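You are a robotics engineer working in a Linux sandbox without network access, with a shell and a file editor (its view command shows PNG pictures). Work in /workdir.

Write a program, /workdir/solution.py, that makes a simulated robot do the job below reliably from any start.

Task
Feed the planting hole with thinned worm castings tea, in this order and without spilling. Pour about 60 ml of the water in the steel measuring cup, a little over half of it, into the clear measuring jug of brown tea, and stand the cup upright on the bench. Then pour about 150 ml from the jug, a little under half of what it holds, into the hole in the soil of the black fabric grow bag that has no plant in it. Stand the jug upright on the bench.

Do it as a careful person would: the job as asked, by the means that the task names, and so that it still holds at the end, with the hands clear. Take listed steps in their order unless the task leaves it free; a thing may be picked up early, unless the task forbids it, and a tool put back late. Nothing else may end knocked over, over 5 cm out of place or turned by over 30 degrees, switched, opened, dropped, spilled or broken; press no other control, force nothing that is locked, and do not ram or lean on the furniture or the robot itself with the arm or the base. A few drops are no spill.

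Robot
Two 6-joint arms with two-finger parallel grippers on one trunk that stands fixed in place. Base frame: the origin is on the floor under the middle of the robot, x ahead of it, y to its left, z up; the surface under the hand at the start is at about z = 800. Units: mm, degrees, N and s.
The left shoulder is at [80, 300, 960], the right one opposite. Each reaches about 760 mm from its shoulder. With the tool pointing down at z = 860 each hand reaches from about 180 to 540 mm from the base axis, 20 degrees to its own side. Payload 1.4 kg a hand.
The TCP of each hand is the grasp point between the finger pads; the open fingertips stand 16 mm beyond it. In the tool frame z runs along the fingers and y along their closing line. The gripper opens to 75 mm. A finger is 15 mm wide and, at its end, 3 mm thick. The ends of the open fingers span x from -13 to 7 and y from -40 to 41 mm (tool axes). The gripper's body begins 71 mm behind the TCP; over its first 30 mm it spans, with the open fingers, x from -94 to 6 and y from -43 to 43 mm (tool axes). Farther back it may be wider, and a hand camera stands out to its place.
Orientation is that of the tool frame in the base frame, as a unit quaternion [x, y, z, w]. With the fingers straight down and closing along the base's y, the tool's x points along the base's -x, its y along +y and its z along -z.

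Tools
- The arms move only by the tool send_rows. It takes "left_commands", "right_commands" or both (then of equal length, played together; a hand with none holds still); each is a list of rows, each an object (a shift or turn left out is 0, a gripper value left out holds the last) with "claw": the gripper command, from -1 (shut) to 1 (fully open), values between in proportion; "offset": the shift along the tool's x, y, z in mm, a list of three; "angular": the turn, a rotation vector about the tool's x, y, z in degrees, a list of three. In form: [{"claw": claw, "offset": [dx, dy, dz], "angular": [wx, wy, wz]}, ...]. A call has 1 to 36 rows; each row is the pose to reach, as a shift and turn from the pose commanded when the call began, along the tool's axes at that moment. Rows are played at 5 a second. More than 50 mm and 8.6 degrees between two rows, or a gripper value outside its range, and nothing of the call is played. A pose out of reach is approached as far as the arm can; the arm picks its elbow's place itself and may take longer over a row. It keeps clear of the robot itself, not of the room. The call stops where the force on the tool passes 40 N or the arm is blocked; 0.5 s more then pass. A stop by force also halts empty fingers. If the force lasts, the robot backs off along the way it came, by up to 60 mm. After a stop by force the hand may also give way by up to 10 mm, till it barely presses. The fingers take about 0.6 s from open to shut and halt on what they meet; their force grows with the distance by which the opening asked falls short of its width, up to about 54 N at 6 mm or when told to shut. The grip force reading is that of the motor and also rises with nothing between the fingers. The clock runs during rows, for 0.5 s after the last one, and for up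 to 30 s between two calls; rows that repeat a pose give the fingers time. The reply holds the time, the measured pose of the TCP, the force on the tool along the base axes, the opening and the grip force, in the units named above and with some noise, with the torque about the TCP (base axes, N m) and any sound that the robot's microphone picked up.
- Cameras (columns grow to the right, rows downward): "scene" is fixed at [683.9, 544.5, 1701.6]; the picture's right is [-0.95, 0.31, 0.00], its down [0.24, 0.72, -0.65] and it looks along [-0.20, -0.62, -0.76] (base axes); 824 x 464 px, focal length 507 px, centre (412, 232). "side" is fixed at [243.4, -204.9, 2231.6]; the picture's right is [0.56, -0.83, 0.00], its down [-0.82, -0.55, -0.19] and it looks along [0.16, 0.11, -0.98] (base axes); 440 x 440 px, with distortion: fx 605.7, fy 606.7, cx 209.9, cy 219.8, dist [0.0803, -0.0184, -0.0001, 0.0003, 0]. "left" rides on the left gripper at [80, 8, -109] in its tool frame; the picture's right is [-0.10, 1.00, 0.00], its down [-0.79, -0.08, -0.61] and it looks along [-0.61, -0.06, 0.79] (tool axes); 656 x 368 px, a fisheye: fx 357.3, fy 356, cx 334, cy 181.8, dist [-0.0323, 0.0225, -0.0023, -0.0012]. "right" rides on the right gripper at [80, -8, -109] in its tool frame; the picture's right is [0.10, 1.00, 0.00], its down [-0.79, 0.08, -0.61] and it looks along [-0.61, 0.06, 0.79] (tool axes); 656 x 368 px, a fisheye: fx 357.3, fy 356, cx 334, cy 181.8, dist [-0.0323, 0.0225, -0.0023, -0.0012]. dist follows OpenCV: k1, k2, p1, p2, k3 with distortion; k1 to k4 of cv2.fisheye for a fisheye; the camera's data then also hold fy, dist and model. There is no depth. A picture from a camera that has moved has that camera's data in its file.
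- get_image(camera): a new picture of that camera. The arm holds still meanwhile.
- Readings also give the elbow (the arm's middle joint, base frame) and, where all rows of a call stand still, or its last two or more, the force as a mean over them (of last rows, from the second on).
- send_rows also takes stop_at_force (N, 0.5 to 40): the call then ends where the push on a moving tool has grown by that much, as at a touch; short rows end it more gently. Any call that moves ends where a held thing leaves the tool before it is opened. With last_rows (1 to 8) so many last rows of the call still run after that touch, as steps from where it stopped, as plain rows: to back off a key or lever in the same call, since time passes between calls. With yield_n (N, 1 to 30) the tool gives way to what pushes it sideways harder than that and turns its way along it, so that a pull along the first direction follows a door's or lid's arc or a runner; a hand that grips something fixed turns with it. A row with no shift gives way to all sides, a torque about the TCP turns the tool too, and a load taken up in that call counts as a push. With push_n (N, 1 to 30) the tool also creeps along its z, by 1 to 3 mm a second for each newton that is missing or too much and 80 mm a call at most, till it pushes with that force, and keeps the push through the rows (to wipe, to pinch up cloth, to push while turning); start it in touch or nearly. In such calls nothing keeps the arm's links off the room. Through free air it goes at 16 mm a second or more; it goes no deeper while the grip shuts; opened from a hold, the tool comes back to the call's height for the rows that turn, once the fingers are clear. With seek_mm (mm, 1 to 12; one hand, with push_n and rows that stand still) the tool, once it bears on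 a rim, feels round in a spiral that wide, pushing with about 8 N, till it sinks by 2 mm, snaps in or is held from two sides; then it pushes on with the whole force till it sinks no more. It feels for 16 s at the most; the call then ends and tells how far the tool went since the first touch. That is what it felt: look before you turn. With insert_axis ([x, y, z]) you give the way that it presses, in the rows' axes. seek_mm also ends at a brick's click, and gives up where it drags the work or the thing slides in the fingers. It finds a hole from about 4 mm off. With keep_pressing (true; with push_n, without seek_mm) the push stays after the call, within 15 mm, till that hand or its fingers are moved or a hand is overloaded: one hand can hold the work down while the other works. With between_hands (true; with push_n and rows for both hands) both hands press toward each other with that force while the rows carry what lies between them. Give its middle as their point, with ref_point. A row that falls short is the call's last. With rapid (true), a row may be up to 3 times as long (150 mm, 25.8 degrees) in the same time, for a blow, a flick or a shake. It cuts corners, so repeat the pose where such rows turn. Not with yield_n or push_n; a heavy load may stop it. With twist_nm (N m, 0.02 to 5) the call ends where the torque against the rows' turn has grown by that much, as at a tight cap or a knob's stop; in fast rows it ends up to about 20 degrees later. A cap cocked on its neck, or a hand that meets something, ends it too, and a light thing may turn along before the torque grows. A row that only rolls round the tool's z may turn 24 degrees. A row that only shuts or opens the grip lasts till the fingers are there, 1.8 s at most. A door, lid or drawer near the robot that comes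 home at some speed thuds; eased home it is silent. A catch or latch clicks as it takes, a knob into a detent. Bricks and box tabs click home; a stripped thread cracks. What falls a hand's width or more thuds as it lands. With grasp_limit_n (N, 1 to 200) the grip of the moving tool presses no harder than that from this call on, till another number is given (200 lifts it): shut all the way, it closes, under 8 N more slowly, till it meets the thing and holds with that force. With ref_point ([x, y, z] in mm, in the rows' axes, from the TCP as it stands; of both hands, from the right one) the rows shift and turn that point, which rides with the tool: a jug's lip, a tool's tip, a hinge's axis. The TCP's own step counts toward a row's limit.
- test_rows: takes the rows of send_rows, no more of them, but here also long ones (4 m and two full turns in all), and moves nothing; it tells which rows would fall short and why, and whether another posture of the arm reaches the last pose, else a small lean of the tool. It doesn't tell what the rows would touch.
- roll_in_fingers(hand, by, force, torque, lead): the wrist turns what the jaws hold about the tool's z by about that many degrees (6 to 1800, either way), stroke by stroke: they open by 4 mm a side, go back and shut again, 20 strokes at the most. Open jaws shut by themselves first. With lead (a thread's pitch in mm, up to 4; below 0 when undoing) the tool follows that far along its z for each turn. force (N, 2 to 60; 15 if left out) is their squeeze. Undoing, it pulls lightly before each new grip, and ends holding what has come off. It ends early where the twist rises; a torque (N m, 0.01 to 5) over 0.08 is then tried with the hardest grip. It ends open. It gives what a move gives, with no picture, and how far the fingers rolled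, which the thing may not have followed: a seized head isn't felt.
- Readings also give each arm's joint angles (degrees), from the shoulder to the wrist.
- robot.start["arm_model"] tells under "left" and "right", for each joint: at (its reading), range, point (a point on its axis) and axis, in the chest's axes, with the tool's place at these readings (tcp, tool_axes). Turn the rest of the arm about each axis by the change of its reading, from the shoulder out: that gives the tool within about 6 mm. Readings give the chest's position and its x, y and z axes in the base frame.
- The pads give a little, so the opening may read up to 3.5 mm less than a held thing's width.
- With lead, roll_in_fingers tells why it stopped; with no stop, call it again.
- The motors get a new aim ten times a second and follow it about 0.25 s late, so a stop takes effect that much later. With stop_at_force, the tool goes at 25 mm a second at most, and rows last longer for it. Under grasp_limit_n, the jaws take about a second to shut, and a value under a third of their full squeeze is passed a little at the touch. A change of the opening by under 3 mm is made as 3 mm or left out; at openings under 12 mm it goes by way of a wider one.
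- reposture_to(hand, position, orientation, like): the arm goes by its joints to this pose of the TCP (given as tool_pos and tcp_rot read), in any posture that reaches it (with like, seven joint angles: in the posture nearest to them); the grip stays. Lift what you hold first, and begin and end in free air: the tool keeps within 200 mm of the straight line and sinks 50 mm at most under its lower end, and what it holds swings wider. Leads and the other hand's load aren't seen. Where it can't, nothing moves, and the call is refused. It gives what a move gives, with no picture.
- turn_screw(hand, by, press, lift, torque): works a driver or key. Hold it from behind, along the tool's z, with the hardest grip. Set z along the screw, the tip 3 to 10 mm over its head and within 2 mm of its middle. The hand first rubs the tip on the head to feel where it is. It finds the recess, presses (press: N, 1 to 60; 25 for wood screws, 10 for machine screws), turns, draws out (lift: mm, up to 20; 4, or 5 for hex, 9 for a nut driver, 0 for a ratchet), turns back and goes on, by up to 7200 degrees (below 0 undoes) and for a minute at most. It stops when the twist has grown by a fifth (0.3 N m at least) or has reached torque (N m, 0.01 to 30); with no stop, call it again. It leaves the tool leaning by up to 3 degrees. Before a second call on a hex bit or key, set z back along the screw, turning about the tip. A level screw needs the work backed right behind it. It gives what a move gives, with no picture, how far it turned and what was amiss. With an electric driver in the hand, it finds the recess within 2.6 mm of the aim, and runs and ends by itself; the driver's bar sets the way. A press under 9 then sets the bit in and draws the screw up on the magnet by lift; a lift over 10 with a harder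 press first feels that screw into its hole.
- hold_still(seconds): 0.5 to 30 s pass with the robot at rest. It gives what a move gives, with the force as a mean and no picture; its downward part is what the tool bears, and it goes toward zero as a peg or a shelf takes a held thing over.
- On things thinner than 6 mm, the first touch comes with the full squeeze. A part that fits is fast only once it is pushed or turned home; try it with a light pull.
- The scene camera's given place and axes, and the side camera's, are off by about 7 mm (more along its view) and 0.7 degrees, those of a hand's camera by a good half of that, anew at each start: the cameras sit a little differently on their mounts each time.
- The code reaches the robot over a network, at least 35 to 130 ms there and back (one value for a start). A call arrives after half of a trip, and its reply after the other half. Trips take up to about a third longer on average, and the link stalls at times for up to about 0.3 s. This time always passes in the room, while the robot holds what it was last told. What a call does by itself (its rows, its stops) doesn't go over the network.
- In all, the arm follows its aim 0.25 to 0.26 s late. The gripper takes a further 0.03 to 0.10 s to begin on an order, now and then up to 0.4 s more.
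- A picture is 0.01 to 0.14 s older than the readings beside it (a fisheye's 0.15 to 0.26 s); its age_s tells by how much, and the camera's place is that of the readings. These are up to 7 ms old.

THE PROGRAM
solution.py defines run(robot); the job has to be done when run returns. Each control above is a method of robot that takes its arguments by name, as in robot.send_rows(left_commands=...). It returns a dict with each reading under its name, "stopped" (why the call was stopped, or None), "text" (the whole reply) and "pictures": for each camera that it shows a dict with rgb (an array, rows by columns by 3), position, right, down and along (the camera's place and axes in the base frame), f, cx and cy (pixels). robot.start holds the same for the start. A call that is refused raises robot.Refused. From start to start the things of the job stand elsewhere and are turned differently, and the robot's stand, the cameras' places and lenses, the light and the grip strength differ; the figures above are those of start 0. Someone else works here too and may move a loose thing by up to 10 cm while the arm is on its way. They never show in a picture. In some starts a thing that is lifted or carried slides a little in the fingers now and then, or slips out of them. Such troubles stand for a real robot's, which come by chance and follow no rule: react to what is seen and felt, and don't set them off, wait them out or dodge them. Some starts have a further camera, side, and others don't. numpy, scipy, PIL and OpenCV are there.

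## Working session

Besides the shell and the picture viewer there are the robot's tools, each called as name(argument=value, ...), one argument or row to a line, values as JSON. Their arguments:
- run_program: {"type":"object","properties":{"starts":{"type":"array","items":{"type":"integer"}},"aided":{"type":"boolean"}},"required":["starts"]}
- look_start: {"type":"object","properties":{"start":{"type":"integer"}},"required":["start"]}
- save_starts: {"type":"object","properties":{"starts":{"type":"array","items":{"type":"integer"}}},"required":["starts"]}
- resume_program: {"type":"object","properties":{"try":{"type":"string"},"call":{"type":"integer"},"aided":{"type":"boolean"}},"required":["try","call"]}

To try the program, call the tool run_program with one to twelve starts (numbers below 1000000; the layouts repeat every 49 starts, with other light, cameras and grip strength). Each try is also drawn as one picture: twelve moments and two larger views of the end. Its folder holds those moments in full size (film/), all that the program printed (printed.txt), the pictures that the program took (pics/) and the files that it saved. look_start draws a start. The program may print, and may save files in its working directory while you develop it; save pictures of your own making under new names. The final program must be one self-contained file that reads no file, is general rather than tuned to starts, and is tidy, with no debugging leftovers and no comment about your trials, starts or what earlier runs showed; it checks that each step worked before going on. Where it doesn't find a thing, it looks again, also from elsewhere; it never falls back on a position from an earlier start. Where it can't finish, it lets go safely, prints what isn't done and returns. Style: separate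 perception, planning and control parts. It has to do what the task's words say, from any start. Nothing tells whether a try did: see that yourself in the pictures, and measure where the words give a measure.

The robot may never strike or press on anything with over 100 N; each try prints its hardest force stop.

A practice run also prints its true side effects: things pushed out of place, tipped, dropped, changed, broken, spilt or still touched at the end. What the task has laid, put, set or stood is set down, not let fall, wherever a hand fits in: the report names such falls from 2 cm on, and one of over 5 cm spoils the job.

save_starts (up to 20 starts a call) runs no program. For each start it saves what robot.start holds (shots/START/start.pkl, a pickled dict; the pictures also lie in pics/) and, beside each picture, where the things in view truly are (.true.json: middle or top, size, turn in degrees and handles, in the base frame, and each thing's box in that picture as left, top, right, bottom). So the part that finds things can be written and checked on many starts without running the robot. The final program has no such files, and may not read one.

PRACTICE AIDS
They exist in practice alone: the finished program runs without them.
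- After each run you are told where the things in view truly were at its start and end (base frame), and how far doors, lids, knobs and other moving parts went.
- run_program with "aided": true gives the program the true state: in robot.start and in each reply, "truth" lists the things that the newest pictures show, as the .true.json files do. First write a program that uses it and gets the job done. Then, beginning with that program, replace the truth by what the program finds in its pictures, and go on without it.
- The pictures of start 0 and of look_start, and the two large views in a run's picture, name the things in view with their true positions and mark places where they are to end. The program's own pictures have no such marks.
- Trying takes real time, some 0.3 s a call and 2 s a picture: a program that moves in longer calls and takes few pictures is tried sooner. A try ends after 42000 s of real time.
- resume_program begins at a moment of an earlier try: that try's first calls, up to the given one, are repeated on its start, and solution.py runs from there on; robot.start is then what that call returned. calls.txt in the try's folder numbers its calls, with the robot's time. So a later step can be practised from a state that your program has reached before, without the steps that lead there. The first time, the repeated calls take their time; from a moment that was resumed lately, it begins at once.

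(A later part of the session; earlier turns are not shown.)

```bash
cd /workdir && ls && wc -l src/*.py dev/*.py dev/*.sh
```

```text
dev
pics
runs
shots
solution.py
src
start0
   118 src/a_geometry.py
    86 src/b_robot.py
    89 src/c_shapes.py
   446 src/d_perception.py
   489 src/e_planning.py
   196 src/f_control.py
   338 src/g_job.py
    31 dev/armfit.py
    11 dev/crops.py
    40 dev/data.py
    22 dev/e1.py
    20 dev/e2.py
    23 dev/e3.py
    21 dev/e4.py
     5 dev/filmcrop.py
    62 dev/fit.py
   127 dev/hooks.py
   141 dev/lib0.py
     9 dev/load.py
     6 dev/logs.py
    14 dev/mont.py
    13 dev/pick.py
     7 dev/show.py
     4 dev/sub.py
    14 dev/summ.py
    20 dev/t_held.py
    21 dev/t_hover.py
    26 dev/t_plan.py
    14 dev/t_plan2.py
    19 dev/util.py
    31 dev/x1.py
    14 dev/x2.py
    10 dev/zoom.py
     3 dev/build.sh
     3 dev/tr.sh
  2493 total
```

```bash
cd /workdir && cat src/a_geometry.py src/b_robot.py src/c_shapes.py
```

```text
"""Thin the worm castings tea with water from the cup, then feed the planting hole with it.

Parts: geometry, the robot's model, the things' shapes, perception, planning, control, the job.
Lengths are in mm, angles in degrees and volumes in ml; a pose is a 4 x 4 matrix.
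"""
from copy import copy
from dataclasses import dataclass

import cv2
import numpy as np
from scipy import ndimage
from scipy.spatial.transform import Rotation


class Trouble(Exception):
    """A step could not be done."""


# ======================================================================================
# Geometry. The functions also take stacks of angles, points and poses.
# ======================================================================================

def shift(x, y, z):
    offset = np.stack(np.broadcast_arrays(x, y, z), -1)
    pose = np.tile(np.eye(4), offset.shape[:-1] + (1, 1))
    pose[..., :3, 3] = offset
    return pose


def turn(axis, degrees):
    i, j = {"x": (1, 2), "y": (2, 0), "z": (0, 1)}[axis]
    angle = np.radians(degrees)
    pose = np.tile(np.eye(4), np.shape(angle) + (1, 1))
    pose[..., i, i] = pose[..., j, j] = np.cos(angle)
    pose[..., j, i] = np.sin(angle)
    pose[..., i, j] = -np.sin(angle)
    return pose


def pose_of(axes, origin):
    pose = np.eye(4)
    pose[:3, :3], pose[:3, 3] = axes, origin
    return pose


def nudge(six):
    """The pose of a shift followed by a rotation vector."""
    if np.ndim(six) == 1:
        return pose_of(cv2.Rodrigues(np.radians(six[3:]))[0], six[:3])
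    poses = shift(*six[:, :3].T)
    poses[:, :3, :3] = Rotation.from_rotvec(six[:, 3:], degrees=True).as_matrix()
    return poses


def inverse(pose):
    back = np.zeros_like(pose)
    back[..., :3, :3] = np.swapaxes(pose[..., :3, :3], -1, -2)
    back[..., :3, 3] = -(back[..., :3, :3] @ pose[..., :3, 3:])[..., 0]
    back[..., 3, 3] = 1
    return back


def place(pose, points):
    """Points (n x 3) of a pose's frame, in the frame that the pose is given in."""
    return np.asarray(points, float) @ np.swapaxes(pose[..., :3, :3], -1, -2) + pose[..., None, :3, 3]


def length(vectors):
    return np.linalg.norm(vectors, axis=-1)


def wrap(degrees):
    return (degrees + 180) % 360 - 180


def bearing(vector):
    return np.degrees(np.arctan2(vector[..., 1], vector[..., 0]))


def tilt_of(pose):
    return np.degrees(np.arccos(np.clip(pose[..., 2, 2], -1, 1)))


def angle_between(a, b):
    trace = (a[..., :3, :3] * b[..., :3, :3]).sum((-1, -2))
    return np.degrees(np.arccos(np.clip((trace - 1) / 2, -1, 1)))


def apart(a, b):
    """The distance over the ground between two poses."""
    return length(a[..., :2, 3] - b[..., :2, 3])


def polar(radius, degrees, z):
    angle = np.radians(degrees)
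    return np.stack(np.broadcast_arrays(radius * np.cos(angle), radius * np.sin(angle), z), -1)


def circle(radius, z, count):
    return polar(radius, np.arange(count) * 360 / count, z)


def grid(*axes):
    """Every combination of the axes' values, as one flat array per axis."""
    return [a.ravel() for a in np.meshgrid(*axes, indexing="ij")]


def blend(a, b, count=12):
    """Poses on the straight way from one pose to another."""
    spin = Rotation.from_matrix(a[:3, :3].T @ b[:3, :3]).as_rotvec()
    return np.array([pose_of(a[:3, :3] @ cv2.Rodrigues(spin * u)[0], a[:3, 3] * (1 - u) + b[:3, 3] * u)
                     for u in np.linspace(0, 1, count)])


def resample(path, known, wanted):
    return np.stack([np.interp(wanted, known, column) for column in np.transpose(path)], -1)


# ======================================================================================
# The robot's model
# ======================================================================================

UPPER_ARM, FOREARM, ELBOW_BEND, WRIST, HAND_LENGTH, HAND_OFFSET = 264.0, 252.3, 13.75, 75.0, 165.3, 44.0
SHOULDER_OFFSET = 20.0
JOINT_LOW = np.array([-148, -88, 18, -88, -80, -118.0])
JOINT_HIGH = np.array([148, 118, 175, 88, 80, 118.0])
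FULL_OPENING = 75.0

# Balls (x, y, z, radius) that cover the arm, each in its link's frame; a finger's y counts from its pad.
UPPER_ARM_BALLS = np.array([(0, 0, 120, 50), (0, 0, 190, 50), (0, 0, 264, 65.0)])
FOREARM_BALLS = np.array([(-40, 0, 50, 55), (-35, 0, 120, 48), (-18, 0, 185, 45), (0, 0, 252, 48.0)])
WRIST_BALLS = np.array([(0, 0, 40, 42), (0, 0, 75, 42), (-45, 0, 75, 38.0)])
HAND_BALLS = np.array([(-44, 0, -125, 36), (-72, 25, -86, 24), (-72, -25, -86, 24), (-15, 28, -86, 24),
                       (-15, -28, -86, 24), (-12, 0, -84, 24), (85, 0, -109, 26), (48, 0, -122, 14),
                       (14, 0, -125, 14.0)])
FINGER_BALLS = np.array([(-64, 18, -62, 26), (-18, 20, -58, 26), (-38, 12, -36, 18), (-13, 14, -32, 19),
                         (-7, 7, -10, 13), (-2, 2, 8, 9.0)])


class Arm:
    """Kinematics and state of one arm. Joint angles are the motors'; the links stand `bias` from them."""

    def __init__(self, side):
        self.side = side
        self.sign = 1 if side == "right" else -1
        self.base = np.array([60.0, -300.0 * self.sign, 960.0])
        self.bias = np.zeros(6)
        self.q, self.opening, self.held = np.zeros(6), FULL_OPENING, None

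    def frames(self, q, bias=None):
        """Frames of the upper arm, forearm, wrist, hand and tool."""
        q = np.moveaxis(q + (self.bias if bias is None else bias), -1, 0)
        upper = shift(*self.base) @ turn("z", q[0]) @ shift(SHOULDER_OFFSET, 0, 0) @ turn("y", q[1])
        fore = upper @ shift(0, 0, UPPER_ARM) @ turn("y", q[2] - ELBOW_BEND)
        wrist = fore @ shift(0, 0, FOREARM) @ turn("y", q[3] + ELBOW_BEND)
        hand = wrist @ shift(0, 0, WRIST) @ turn("x", q[4])
        return upper, fore, wrist, hand, hand @ turn("z", q[5]) @ shift(HAND_OFFSET, 0, HAND_LENGTH)

    def tool(self, q, bias=None):
        return self.frames(q, bias)[-1]

    def solve(self, tool, bias=None):
        """Joint angles for a tool pose, and how far (in degrees) they are from any limit."""
        axes = tool[..., :3, :3]
        wrist = tool[..., :3, 3] - axes @ [HAND_OFFSET, 0, HAND_LENGTH] - self.base
        yaw = np.radians(bearing(wrist))
        out, across = polar(1, np.degrees(yaw), 0), polar(1, np.degrees(yaw) + 90, 0)
        fingers = axes[..., 2]
        swing = -np.arcsin(np.clip((fingers * across).sum(-1), -1, 1))
        pitch = np.arctan2((fingers * out).sum(-1), fingers[..., 2])
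        pitch = np.where(pitch < -0.5, pitch + 2 * np.pi, pitch)
        unrolled = polar(np.cos(pitch), np.degrees(yaw), -np.sin(pitch))
        roll = np.arctan2(-(unrolled * axes[..., 1]).sum(-1), (unrolled * axes[..., 0]).sum(-1))
        far = length(wrist[..., :2]) - SHOULDER_OFFSET - WRIST * np.sin(pitch)
        high = wrist[..., 2] - WRIST * np.cos(pitch)
        span = np.hypot(far, high)
        elbow = np.arccos(np.clip((span ** 2 - UPPER_ARM ** 2 - FOREARM ** 2) / (2 * UPPER_ARM * FOREARM), -1, 1))
        shoulder = np.arctan2(far, high) - np.arctan2(FOREARM * np.sin(elbow), UPPER_ARM + FOREARM * np.cos(elbow))
        q = np.degrees(np.stack([yaw, shoulder, elbow, pitch - shoulder - elbow, swing, roll], -1))
        q = q + [0, 0, ELBOW_BEND, -ELBOW_BEND, 0, 0] - (self.bias if bias is None else bias)
        return q, np.where(span < UPPER_ARM + FOREARM, self.leeway(q).min(-1), -90)

    @staticmethod
    def leeway(q):
        return np.minimum(q - JOINT_LOW, JOINT_HIGH - q)

    def balls(self, q, opening=None):
        """Centres and radii of the balls that cover the arm; the fingers' come last."""
        upper, fore, wrist, _, tool = self.frames(q)
        finger = FINGER_BALLS + [0, (self.opening if opening is None else opening) / 2, 0, 0]
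        parts = [(upper, UPPER_ARM_BALLS), (fore, FOREARM_BALLS), (wrist, WRIST_BALLS), (tool, HAND_BALLS),
                 (tool, finger), (tool, finger * [1, -1, 1, 1])]
        return (np.concatenate([place(frame, balls[:, :3]) for frame, balls in parts], -2),
                np.concatenate([balls[:, 3] for _, balls in parts]))

    def torques(self, q, weight, point):
        """The joint torques (N m) that bear a weight (N) at a point of the tool frame."""
        upper, fore, wrist, hand, tool = self.frames(q)
        at = place(tool, [point])[..., 0, :]
        hinges = ((upper, 1), (fore, 1), (wrist, 1), (hand, 0), (hand, 2))
        levers = [np.cross(link[..., :3, axis], at - link[..., :3, 3])[..., 2] for link, axis in hinges]
        return np.stack([0 * levers[0]] + levers, -1) * np.asarray(weight)[..., None] / 1000


# ======================================================================================
# The things' shapes. A thing's frame is at the middle of its foot, z up, x along its handle.
# ======================================================================================

BENCH = 800.0
SOLID = -1e4  # inner radius of a ring that has no hole


@dataclass(frozen=True)
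class Cone:
    """The part of a thing that shows dark against the bench; its radius at height z is radius + flare * z."""
    radius: float
    flare: float
    floor: float
    top: float
    top_spread: float
    roughness: float  # how far it is from that shape, as a share of its size
    shine: float = 0.0  # how much an edge counts that is brighter inside


@dataclass(frozen=True, eq=False)
class Shape:
    name: str
    height: float
    rim: float  # radius
    cone: Cone
    rings: tuple  # upright rings (x, inner radius, outer radius, top) that cover it


@dataclass(frozen=True, eq=False)
class Vessel(Shape):
    taper: float  # how far the wall leans out
    pinch_depth: float  # how far under the rim it is held
    skin: np.ndarray  # points on its outside
    weight: float  # N, when empty
    carry_tilt: float  # it can lean this far without losing a drop
    strokes: list  # straight edges of its handle and spout
    faintness: float  # how faint those may be in a picture
    bowl: tuple  # its inside: radius at height 0, flare, floor, and the lip's distance from the axis
    tilts: tuple  # that a pour may go through
    lag: float  # how much farther than that shape suggests it commonly has to be tipped


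CUP = Vessel("cup", 52.0, 39.0, Cone(39, 0, 52, 52, 0.1, 0.002, shine=0.8),
             ((0, SOLID, 40, 52), (56, SOLID, 16, 52), (84, SOLID, 16, 52), (110, SOLID, 16, 52)),
             taper=2.0, pinch_depth=10.0, weight=0.7, carry_tilt=12.0, faintness=0.02, bowl=(36, 0.04, 2, 38),
             tilts=(12, 30, 50, 72), lag=2.0,
             strokes=[[(46, 8.5 * side, 51), (115, 11 * side, 51)] for side in (-1, 1)],
             skin=np.vstack([circle(37, 0, 10), circle(39, 52, 10), [(65, 0, 50), (95, 0, 50), (123, 0, 50)]]))
JUG = Vessel("jug", 144.5, 59.5, Cone(46.46, 0.08, 5.2, 46, 8, 0),
             ((0, 56, 61, 145), (0, SOLID, 58, 100), (-58, SOLID, 15, 145), (82, SOLID, 20, 142)),
             taper=4.5, pinch_depth=26.0, weight=1.5, carry_tilt=42.0, faintness=0.008, bowl=(46.46, 0.08, 5.2, 72),
             tilts=(40, 55, 68, 80), lag=5.5,
             strokes=[[(x0, y0 * side, z0), (x1, y1 * side, z1)] for side in (-1, 1) for x0, y0, z0, x1, y1, z1 in (
                 (101, 11, 122, 100, 11, 75), (100, 11, 75, 98, 11, 30), (89, 11, 118, 88, 11, 30),
                 (60, 11, 141, 90, 11, 139), (-58, 16, 144, -71, 3, 144))],
             skin=np.vstack([circle(48, 0, 12), circle(54, 72, 12), circle(60, 145, 12),
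                             [(-72, 0, 144), (98, 0, 28), (100, 0, 80), (101, 0, 135)]]))
BAG = Shape("bag", 236.0, 157.0, Cone(153, 0.03, 10, 230, 4, 0.03),
            ((0, 137, 177, 246), (0, 100, 170, 155), (0, SOLID, 170, 50)))

SPOUT = np.array([-72.0, 0.0, 144.0])
WATER_WEIGHT = 0.00981  # N per ml


def tea_radius(z):
    return JUG.cone.radius + JUG.cone.flare * z


def tea_volume(level):
    return np.pi * (tea_radius(level) ** 3 - tea_radius(JUG.cone.floor) ** 3) / (3 * JUG.cone.flare) / 1000


def tea_level(volume):
    levels = np.arange(JUG.height)
    return float(np.interp(volume, tea_volume(levels), levels))


def pouring_tilt(shape, volume):
    """The tilt at which a vessel has room for just so much behind its lip."""
    radius, flare, floor, lip = shape.bowl
    tilts = np.arange(89.0, 10.0, -0.5)
    z = np.arange(floor + 0.25, shape.height, 0.5)
    shore = lip - (shape.height - z) / np.tan(np.radians(tilts))[:, None]
    half_arc = np.arccos(np.clip(shore / (radius + flare * z), -1, 1))
    kept = ((radius + flare * z) ** 2 * (half_arc - np.sin(2 * half_arc) / 2)).sum(1) * 0.5 / 1000
    return float(np.interp(volume, kept, tilts))
```

```bash
cd /workdir && cat src/d_perception.py
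```

```text
# ======================================================================================
# Perception. Outlines of the things are fitted to edges in the pictures. All the sightings
# together tell where the things are and how the arms' joints and the cameras are off.
# ======================================================================================

class Unknown:
    """Some numbers to be estimated, with a first guess and its spread."""

    def __init__(self, guess, spread):
        self.guess = np.array(guess, float)
        self.spread = np.broadcast_to(np.array(spread, float), self.guess.shape)
        self.value = self.guess.copy()


def adjust(sightings, unknowns, rounds=3):
    """Fit the unknowns to the sightings by robust least squares."""
    unknowns = list(dict.fromkeys(unknowns))
    ends = np.cumsum([len(u.value) for u in unknowns])
    columns = {u: np.arange(end - len(u.value), end) for u, end in zip(unknowns, ends)}
    blocks = []
    for sighting in sightings:
        mine = [u for u in sighting.unknowns() if u in columns]
        misfit, slopes = sighting.misfit(), []
        for unknown in mine:
            for k in range(len(unknown.value)):
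                unknown.value[k] += 0.01
                slopes.append((sighting.misfit() - misfit) / 0.01)
                unknown.value[k] -= 0.01
        if mine:
            blocks.append((sighting, np.concatenate([columns[u] for u in mine]), np.array(slopes)))
    firmness = np.concatenate([u.spread for u in unknowns]) ** -2.0
    for done in range(rounds):
        normal = np.diag(firmness)
        pull = firmness * np.concatenate([u.value - u.guess for u in unknowns])
        for sighting, index, slopes in blocks:
            misfit = sighting.misfit()
            scale = max(sighting.noise, 1.5 * np.median(np.abs(misfit)))
            weighted = slopes / (1 + (misfit / scale) ** 2) / sighting.noise ** 2 / EDGES_PER_CLUE
            normal[np.ix_(index, index)] += weighted @ slopes.T
            pull[index] += weighted @ misfit
        step = np.linalg.solve(normal, pull)
        for unknown in unknowns:
            unknown.value -= step[columns[unknown]]


EDGES_PER_CLUE = 6  # neighbouring edge points err alike, so this many count as one


def sample(image, pixels):
    return ndimage.map_coordinates(image, [pixels[..., 1], pixels[..., 0]], order=1, mode="nearest")


class Camera:
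    """A camera's lens and its seat, in the room or on an arm's tool."""

    def __init__(self, name, data, arm=None):
        self.name, self.arm = name, arm
        self.size = np.array(data["rgb"].shape[1::-1])
        self.focal = np.array([data["f"], data.get("fy", data["f"])])
        self.centre = np.array([data["cx"], data["cy"]])
        self.dist = np.array(data.get("dist", np.zeros(5)), float)
        self.fisheye = data.get("model") == "fisheye"
        u, _, v = np.linalg.svd(np.stack([data["right"], data["down"], data["along"]], 1))
        self.given = pose_of(u @ v, data["position"])
        self.error = Unknown(np.zeros(6), (2.5, 2.5, 4, 0.3, 0.3, 0.3) if arm else (5, 5, 9, 0.5, 0.5, 0.5))
        self.bias = None
        self.open_view = np.ones(self.size[::-1], np.uint8)
        if arm:
            self.given = inverse(arm.tool(arm.q, bias=0)) @ self.given
            self.bias = Unknown(np.zeros(6), (1.3, 1.8, 1.8, 2.8, 1.8, 1.8))
            arm.bias = self.bias.value
            centres, radii = arm.balls(np.zeros(6), FULL_OPENING)
            self.open_view = self.unhidden(place(inverse(arm.tool(np.zeros(6)) @ self.given), centres), radii)

    def seat(self):
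        return self.given @ nudge(self.error.value)

    def project(self, points):
        """Pixels of points in the camera's frame; those far out of view land outside the picture."""
        k, off_axis = self.dist, length(points[..., :2]) + 1e-9
        angle = np.arctan2(off_axis, points[..., 2])
        if self.fisheye:
            t = np.minimum(angle, 1.3) ** 2
            radius = angle * (1 + t * (k[0] + t * (k[1] + t * (k[2] + t * k[3]))))
        else:
            t = np.tan(np.minimum(angle, 0.8)) ** 2
            radius = np.tan(np.minimum(angle, 1.4)) * (1 + t * (k[0] + t * (k[1] + t * k[4])))
        return points[..., :2] * (radius / off_axis)[..., None] * self.focal + self.centre

    def unhidden(self, centres, radii):
        """Mask of the pixels that balls in the camera's frame leave free."""
        mask = np.ones(self.size[::-1], np.uint8)
        for centre, radius in zip(centres, radii + 2):
            if length(centre) > 1.2 * radius and centre[2] > radius:
                facing = turn("z", bearing(centre)) @ turn("y", np.degrees(np.arccos(centre[2] / length(centre))))
                rim = place(facing, circle(radius, np.sqrt(centre @ centre - radius ** 2), 16))
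                cv2.fillConvexPoly(mask, cv2.convexHull(self.project(rim).astype(np.int32)), 0)
        return mask

    def covers(self, pixels, mask, border=4):
        inside = ((pixels > border) & (pixels < self.size - 1 - border)).all(-1)
        at = np.clip(pixels.round().astype(int), 0, self.size - 1)
        return inside & (mask[at[..., 1], at[..., 0]] > 0)

    def shows(self, points):
        return self.covers(self.project(points), self.open_view, border=20)


class Picture:
    """A picture, the joint angles that it was taken at, and the parts of it that the arms leave free."""

    def __init__(self, camera, rgb, centres, radii):
        self.camera, self.q = camera, camera.arm and camera.arm.q
        self.wobble = Unknown(np.zeros(6), (0.15, 0.15, 0.15, 0.3, 0.4, 0.9)) if camera.arm else None  # backlash
        self.free = camera.unhidden(place(inverse(self.pose()), centres), radii)
        rgb = cv2.GaussianBlur(rgb.astype(np.float32), (0, 0), 0.7)
        bright = rgb[..., 1] >= np.percentile(rgb[..., 1], 90)
        self.rgb = rgb / np.median(rgb[bright], 0)  # the bench comes out about white
        self.shade = self.rgb[..., 1].copy()

    def pose(self):
        camera = self.camera
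        if camera.arm is None:
            return camera.seat()
        return camera.arm.tool(self.q + self.wobble.value) @ camera.seat()

    def project(self, points):
        return self.camera.project(place(inverse(self.pose()), points))

    def covers(self, pixels):
        return self.camera.covers(pixels, self.free)

    def unknowns(self):
        return [u for u in (self.camera.error, self.camera.bias, self.wobble) if u is not None]

    def slopes(self, blur, faint):
        """The brightness gradient, scaled to length one at edges that are well over `faint`."""
        down, right = np.gradient(np.log(cv2.GaussianBlur(self.shade, (0, 0), blur) + 0.15))
        norm = np.sqrt(down ** 2 + right ** 2 + faint ** 2)
        return right / norm, down / norm

    def across(self, points, ahead):
        """Pixels of points on curves, and the unit normals to the right of the way towards `ahead`."""
        pixels, onward = self.project(points), self.project(ahead)
        along = onward - pixels
        return pixels, along[..., ::-1] * [-1, 1] / (length(along)[..., None] + 1e-9)

    def alignment(self, points, ahead, blur, faint):
        """How well (up to 1) lines in the picture run through points towards `ahead`, and which points show."""
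        pixels, normals = self.across(points, ahead)
        right, down = self.slopes(0.6, faint)
        cos2, sin2 = (sample(cv2.GaussianBlur(part, (0, 0), blur), pixels)
                      for part in (right ** 2 - down ** 2, 2 * right * down))
        visible = self.covers(pixels)
        x, y = np.moveaxis(normals, -1, 0)
        return (cos2 * (x ** 2 - y ** 2) + sin2 * 2 * x * y) * visible, visible


YAWS = np.arange(-180, 180, 2.0)
# How free a thing's x, y, z and its two leans are in a fit.
STANDING, LIFTED = (300, 300, 0.3, 0.05, 0.05), (30, 30, 30, 0.05, 0.05)
PUT, UNMOVED = (6, 6, 0.3, 0.05, 0.05), (0.02, 0.02, 0.02, 0.01, 0.01)
ROUGHLY_SEEN, WELL_SEEN = (60, 60, 30, 3, 3), (30, 30, 4, 0.7, 0.7)


class Thing:
    """Where a thing is believed to be: its foot's position and its lean, the top of its cone, and its yaw."""

    def __init__(self, shape, position, freedom=STANDING, top=None):
        self.shape = shape
        self.stand = Unknown([*position, 0, 0][:5], freedom)
        self.top = top or Unknown([shape.cone.top], shape.cone.top_spread)
        self.yaw, self.yaw_hint = 0.0, np.zeros(len(YAWS))

    @property
    def position(self):
        return self.stand.value[:3].copy()

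    def pose(self):
        return shift(*self.position) @ turn("z", self.yaw)

    def surface(self, azimuth, fraction):
        cone = self.shape.cone
        pose, top = nudge(np.r_[self.stand.value, 0]), self.top.value[0]
        if self.shape is JUG:  # the tea stays level
            top = top - polar(tea_radius(top), azimuth, 0) @ pose[2, :3]
        z = cone.floor + fraction * (top - cone.floor)
        return place(pose, polar(cone.radius + cone.flare * z, azimuth, z))

    def outline(self, picture, count, offset=np.zeros(3)):
        """Points of the cone's outline: azimuths, fractions of the height, pixels, outward normals, visibility."""
        cone = self.shape.cone
        eye = picture.pose()[:3, 3] - self.position - offset
        reach = (cone.radius + cone.flare * eye[..., 2:]) / length(eye[..., :2])[..., None]
        near = np.degrees(np.arccos(np.clip(reach, -1, 1)))  # half the arc of the foot that shows
        around = np.linspace(-180, 180, count, endpoint=False) + 0 * near
        rungs = np.linspace(0.2, 0.8, count // 12 if cone.top > cone.floor else 0)
        sides = np.repeat([-1, 1], len(rungs)) * near
        azimuth = bearing(eye)[..., None] + np.concatenate([around, sides], -1)
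        fraction = np.concatenate([np.abs(around) >= near, np.tile(rungs, 2) + 0 * near], -1)
        real = np.concatenate([np.isfinite(around), np.abs(sides) > 20], -1)
        pixels, normals = picture.across(self.surface(azimuth, fraction) + offset[..., None, :],
                                         self.surface(azimuth + 0.5, fraction) + offset[..., None, :])
        return azimuth, fraction, pixels, normals, real & picture.covers(pixels)


class Sighting:
    """The edges found along a thing's outline in a picture, within `reach` pixels of where it should be."""

    def __init__(self, picture, thing, reach):
        self.picture, self.thing = picture, thing
        azimuth, fraction, pixels, normals, visible = thing.outline(picture, 72)
        steps = np.arange(-reach - 1, reach + 1.01, 0.5)
        rise = np.gradient(sample(picture.shade, pixels[:, None] + steps[:, None] * normals[:, None]), 0.5, axis=1)
        rise = np.maximum(rise, -thing.shape.cone.shine ** 3 * rise)
        before, here, after = rise[:, :-2], rise[:, 1:-1], rise[:, 2:]
        peaks = np.where((here >= before) & (here > after), here * np.exp(-0.5 * (steps[1:-1] / reach) ** 2), 0)
        pick = np.arange(len(pixels)), peaks.argmax(1)
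        before, here, after = before[pick], here[pick], after[pick]
        offset = steps[1:-1][pick[1]] + 0.25 * np.clip((before - after) / (before - 2 * here + after - 1e-9), -2, 2)
        found = visible & (peaks[pick] > 0.012)
        self.azimuth, self.fraction, self.normals = azimuth[found], fraction[found], normals[found]
        self.edges = (pixels + offset[:, None] * normals)[found]
        self.visible = visible.mean()
        self.size = np.sqrt(cv2.contourArea(cv2.convexHull(pixels.astype(np.float32))) / np.pi)  # radius in pixels
        self.noise = 0.3 + thing.shape.cone.roughness * self.size
        self.count = max(visible.sum(), 1)

    def unknowns(self):
        return self.picture.unknowns() + [self.thing.stand, self.thing.top]

    def misfit(self):
        pixels = self.picture.project(self.thing.surface(self.azimuth, self.fraction))
        return ((pixels - self.edges) * self.normals).sum(-1)

    def agreement(self):
        """The share of the visible outline that lies on an edge."""
        return (np.abs(self.misfit()) < 2.5 * self.noise).sum() / self.count


def likeness(picture, shape, pixels):
    """How well (0 to 1) the colours inside outlines suit a thing: dark bag, red-brown tea, shiny grey cup."""
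    middle = pixels.mean(-2, keepdims=True)
    inside = np.concatenate([middle + part * (pixels[..., k::3, :] - middle)
                             for k, part in enumerate((0.3, 0.6, 0.85))], -2)
    red, green, blue = (sample(picture.rgb[..., k], inside) for k in range(3))
    redness, yellowness = (red - green) / (red + green + 0.1), (green - blue) / (green + blue + 0.15)
    if shape is BAG:
        return np.interp(np.percentile(red, 80, axis=-1), (0.35, 0.55), (1, 0))
    if shape is JUG:
        return (np.interp(redness.mean(-1), (0.02, 0.06), (0, 1)) * np.interp(yellowness.mean(-1), (0.05, 0.12), (1, 0))
                * np.interp(np.percentile(green, 85, axis=-1), (0.55, 0.8), (1, 0)))
    return (np.interp(np.abs(redness).mean(-1), (0.04, 0.07), (1, 0))
            * np.interp(np.abs(yellowness).mean(-1), (0.05, 0.09), (1, 0))
            * np.interp(green.std(-1), (0.04, 0.1), (0, 1)) * np.interp(green.mean(-1), (0.2, 0.3), (0, 1)))


def edge_match(picture, shape, pixels, normals, visible, blur):
    """How well (0 to 1) outlines run along edges that are darker inside."""
    right, down = picture.slopes(blur, 0.015)
    rising = (sample(right, pixels) * normals[..., 0] + sample(down, pixels) * normals[..., 1]) * visible
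    return (np.maximum(rising, -shape.cone.shine * rising) ** 3).sum(-1) / np.maximum(visible.sum(-1), 0.7 * visible.shape[-1])


def handle_match(picture, thing):
    """For each of YAWS, how well the edges of a vessel's handle and spout lie along lines in the picture."""
    strokes = np.array(thing.shape.strokes, float)
    part = np.linspace(0.05, 0.95, 8)[:, None, None]
    points = (strokes[:, 0] + part * (strokes[:, 1] - strokes[:, 0])).reshape(-1, 3)
    ahead = points + np.tile(strokes[:, 1] - strokes[:, 0], (len(part), 1)) / 50
    poses = nudge(np.r_[thing.stand.value, 0]) @ turn("z", YAWS)
    return picture.alignment(place(poses, points), place(poses, ahead), 1.0, thing.shape.faintness)[0].mean(-1)


def close_fit(picture, shape, pose, pivot, spread):
    """Fit the rim, foot and sides of a vessel near the camera, moving `pose` along and about the axes of `pivot`
    by about `spread`. Gives how well (up to 1) they follow lines in the picture, and the pose."""
    eye = place(inverse(pose), picture.pose()[None, :3, 3])[0]
    foot = shape.rim - 1 - shape.height * np.tan(np.radians(shape.taper))
    near = np.degrees(np.arccos(min(shape.rim / length(eye[:2]), 1)))
    around, front = np.arange(0, 360, 10), bearing(eye) + np.linspace(-near, near, 16)
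    sides, z = grid(bearing(eye) + np.array([-near, near]), np.linspace(0.15, 0.8, 10) * shape.height)
    points, ahead = (np.vstack([polar(shape.rim, around + step, shape.height - 1), polar(foot, front + step, 0),
                                polar(foot + (z + step) * np.tan(np.radians(shape.taper)), sides, z + step)])
                     for step in (0, 1))
    rng, best = np.random.default_rng(0), np.zeros((1, 6))
    for part, blur in ((1, 4), (0.4, 3), (0.25, 2), (0.15, 1.5), (0.08, 1), (0.04, 1)):
        moves = best[rng.integers(len(best), size=2500)] + part * rng.normal(size=(2500, 6))
        poses = pivot @ nudge(moves * spread) @ inverse(pivot) @ pose
        aligned, visible = picture.alignment(place(poses, points), place(poses, ahead), blur, shape.faintness)
        match = aligned.sum(-1) / np.maximum(visible.sum(-1), np.median(visible.sum(-1)).clip(20))
        order = np.argsort(0.006 * (moves ** 2).sum(-1) - match)[:40]
        best = moves[order]
    return match[order[0]], poses[order[0]]


def scan(picture, shape, low, high, top=None):
    """The likeliest positions of a thing in a box of space."""
    step = shape.cone.radius / 8
    spots = np.stack(grid(*(np.arange(a, b + 1, size) for a, b, size in zip(low, high, (step, step, 30)))), -1)
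    spots = spots[picture.camera.covers(picture.project(spots + [0, 0, shape.cone.top / 2]), 1 | picture.free)]
    if not len(spots):
        return []
    scale = picture.camera.focal[0] / np.median(length(spots - picture.pose()[:3, 3]))
    _, _, pixels, normals, visible = Thing(shape, np.zeros(3), top=top).outline(picture, 24, spots)
    score = edge_match(picture, shape, pixels, normals, visible, np.clip(0.4 * step * scale, 1, 4))
    hopeful = np.argsort(-score)[:2500]
    score, pixels, spots = score[hopeful] * likeness(picture, shape, pixels[hopeful]), pixels[hopeful], spots[hopeful]
    found = []
    while len(found) < 5 and score.max() > 0.3:
        best = score.argmax()
        found.append(spots[best])
        score[length(pixels.mean(-2) - pixels[best].mean(-2)) < 0.2 * shape.cone.radius * scale] = 0
    return found


def trace(picture, shape, position, freedom, top=None):
    """Fit a thing's outline, from about `position`, to this picture alone. Gives its merit and the sighting."""
    probe = Thing(shape, position, freedom, None if top is None else Unknown(top.value, shape.cone.top_spread))
    size = Sighting(picture, probe, 2).size
    for part in (0.1, 0.06, 0.04, 0.03):
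        sighting = Sighting(picture, probe, max(part * size, 1.5) + size * shape.cone.roughness)
        if len(sighting.edges) < 30:
            return 0.0, sighting
        adjust([sighting], [probe.stand, probe.top], 4)
    _, _, pixels, normals, visible = probe.outline(picture, 72)
    merit = (edge_match(picture, shape, pixels, normals, visible, 0.6 + size * shape.cone.roughness) * sighting.agreement()
             * likeness(picture, shape, pixels))
    if shape is CUP:
        merit *= np.interp(handle_match(picture, probe).max(), (0.1, 0.5), (0.6, 1))
    return merit, sighting


WORK_LOW, WORK_HIGH = np.array([200, -600, BENCH]), np.array([800, 500, BENCH])
GOOD_MERIT = 0.42
MOVED = 12.0  # a thing that shows farther than this from where it was has been moved


class Scene:
    """What is known of the things, and all the sightings that it rests on."""

    def __init__(self):
        self.things = {}
        self.sightings = []
        self.pictures = []

    def sightings_of(self, shape):
        return [s for s in self.sightings if s.thing.stand is self.things[shape].stand]

    def search(self, picture, shape, near=None, within=130, freedom=None):
        """The best sighting of a thing in a picture, anywhere on the bench or near a position; or None."""
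        camera = picture.camera
        rough = camera.arm is not None and len({s.picture for s in self.sightings if s.picture.camera is camera}) < 2
        low, high = (WORK_LOW, WORK_HIGH) if near is None else (near - [within, within, 0], near + [within, within, 0])
        depth = np.array([0, 0, 30 if rough else 0])
        top = self.things[shape].top if shape in self.things else None
        starts = scan(picture, shape, low - 3 * depth[::-1] - depth, high + 3 * depth[::-1] + depth, top)
        starts += [] if near is None else [near]
        traced = [trace(picture, shape, start, freedom or (ROUGHLY_SEEN if rough else WELL_SEEN), top) for start in starts]
        merit, sighting = max(traced, key=lambda pair: pair[0], default=(0, None))
        return sighting if merit > GOOD_MERIT else None

    def _unknowns(self):
        return list(dict.fromkeys(u for s in self.sightings for u in s.unknowns()))

    def _strain(self):
        return sum((((u.value - u.guess) / u.spread) ** 2).sum() for u in self._unknowns())

    def _admit(self, sighting, thing):
        """Add a sighting of a thing, unless it contradicts the others."""
        before = self._strain()
        sighting.thing = thing
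        self.sightings.append(sighting)
        saved = [(u, u.value.copy()) for u in self._unknowns()]
        for _ in range(2):
            adjust(self.sightings, self._unknowns())
        if self._strain() < before + 50 and sighting.agreement() > 0.5:
            return True
        self.sightings.pop()
        for unknown, value in saved:
            unknown.value[:] = value
        return False

    def look_for(self, picture, shape):
        """Update a thing from a picture; tells whether it showed. One that has moved starts a new record."""
        known = self.things.get(shape)
        sighting = known and self.search(picture, shape, known.position) or self.search(picture, shape)
        if sighting is None:
            return False
        x, y, _ = sighting.thing.position
        if known and self._admit(sighting, known):
            return True
        thing = Thing(shape, (x, y, BENCH), top=known and known.top)
        if not self._admit(sighting, thing):
            return False
        thing.yaw = known.yaw if known else 0.0
        self.things[shape] = thing
        return True

    def orient(self, shape):
        """Find a vessel's yaw from its sightings; tells by how much it beats any other."""
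        thing = self.things[shape]
        votes = sum((handle_match(s.picture, thing) for s in self.sightings_of(shape)), thing.yaw_hint)
        votes = ndimage.gaussian_filter1d(votes, 1.0, mode="wrap")
        thing.yaw = YAWS[votes.argmax()]
        return votes.max() - votes[np.abs(wrap(YAWS - thing.yaw)) > 24].max()

    def put(self, shape, pose):
        """Note that a hand has stood a vessel at this pose."""
        thing = Thing(shape, (*pose[:2, 3], BENCH), PUT, self.things[shape].top)
        thing.yaw = bearing(pose[:3, 0])
        thing.yaw_hint = 3 * np.exp(-0.5 * (wrap(YAWS - thing.yaw) / 8) ** 2)
        self.things[shape] = thing

    @property
    def tea(self):
        return tea_volume(self.things[JUG].top.value[0])

    def refill(self, volume):
        """Note that the jug now holds this much."""
        self.things[JUG] = copy(self.things[JUG])
        self.things[JUG].top = Unknown([tea_level(volume)], 1)

    def bare(self, points):
        """Which points at the bench's height have shown as bare bench, or have had a vessel on them."""
        points = points * [1, 1, 0] + [0, 0, BENCH]
        bare = np.zeros(points.shape[:-1], bool)
        for picture in self.pictures:
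            pixels = picture.project(points)
            colour = np.stack([sample(picture.rgb[..., k], pixels) for k in range(3)], -1)
            bare |= picture.covers(pixels) & (colour.min(-1) > 0.6) & (np.ptp(colour, axis=-1) < 0.15)
        for thing in {s.thing for s in self.sightings if s.thing.shape is not BAG}:
            bare |= length(points - thing.position) < thing.shape.rim + 15
        return bare

    def gauge(self, picture, stand, least, most, freedom):
        """The jug's tea, fitted from about this stand and between these volumes; None unless it shows well."""
        traced = []
        for level in np.arange(tea_level(least), tea_level(most) + 4, 4):
            top = Unknown([level], JUG.cone.top_spread)
            starts = [stand] + ([] if freedom is UNMOVED else scan(picture, JUG, stand - [40, 40, 0], stand + [40, 40, 0], top)[:1])
            traced += [trace(picture, JUG, start, freedom, top) for start in starts]
        merit, sighting = max(traced, key=lambda pair: pair[0])
        return sighting.thing if merit > 0.55 and sighting.visible > 0.88 else None
```

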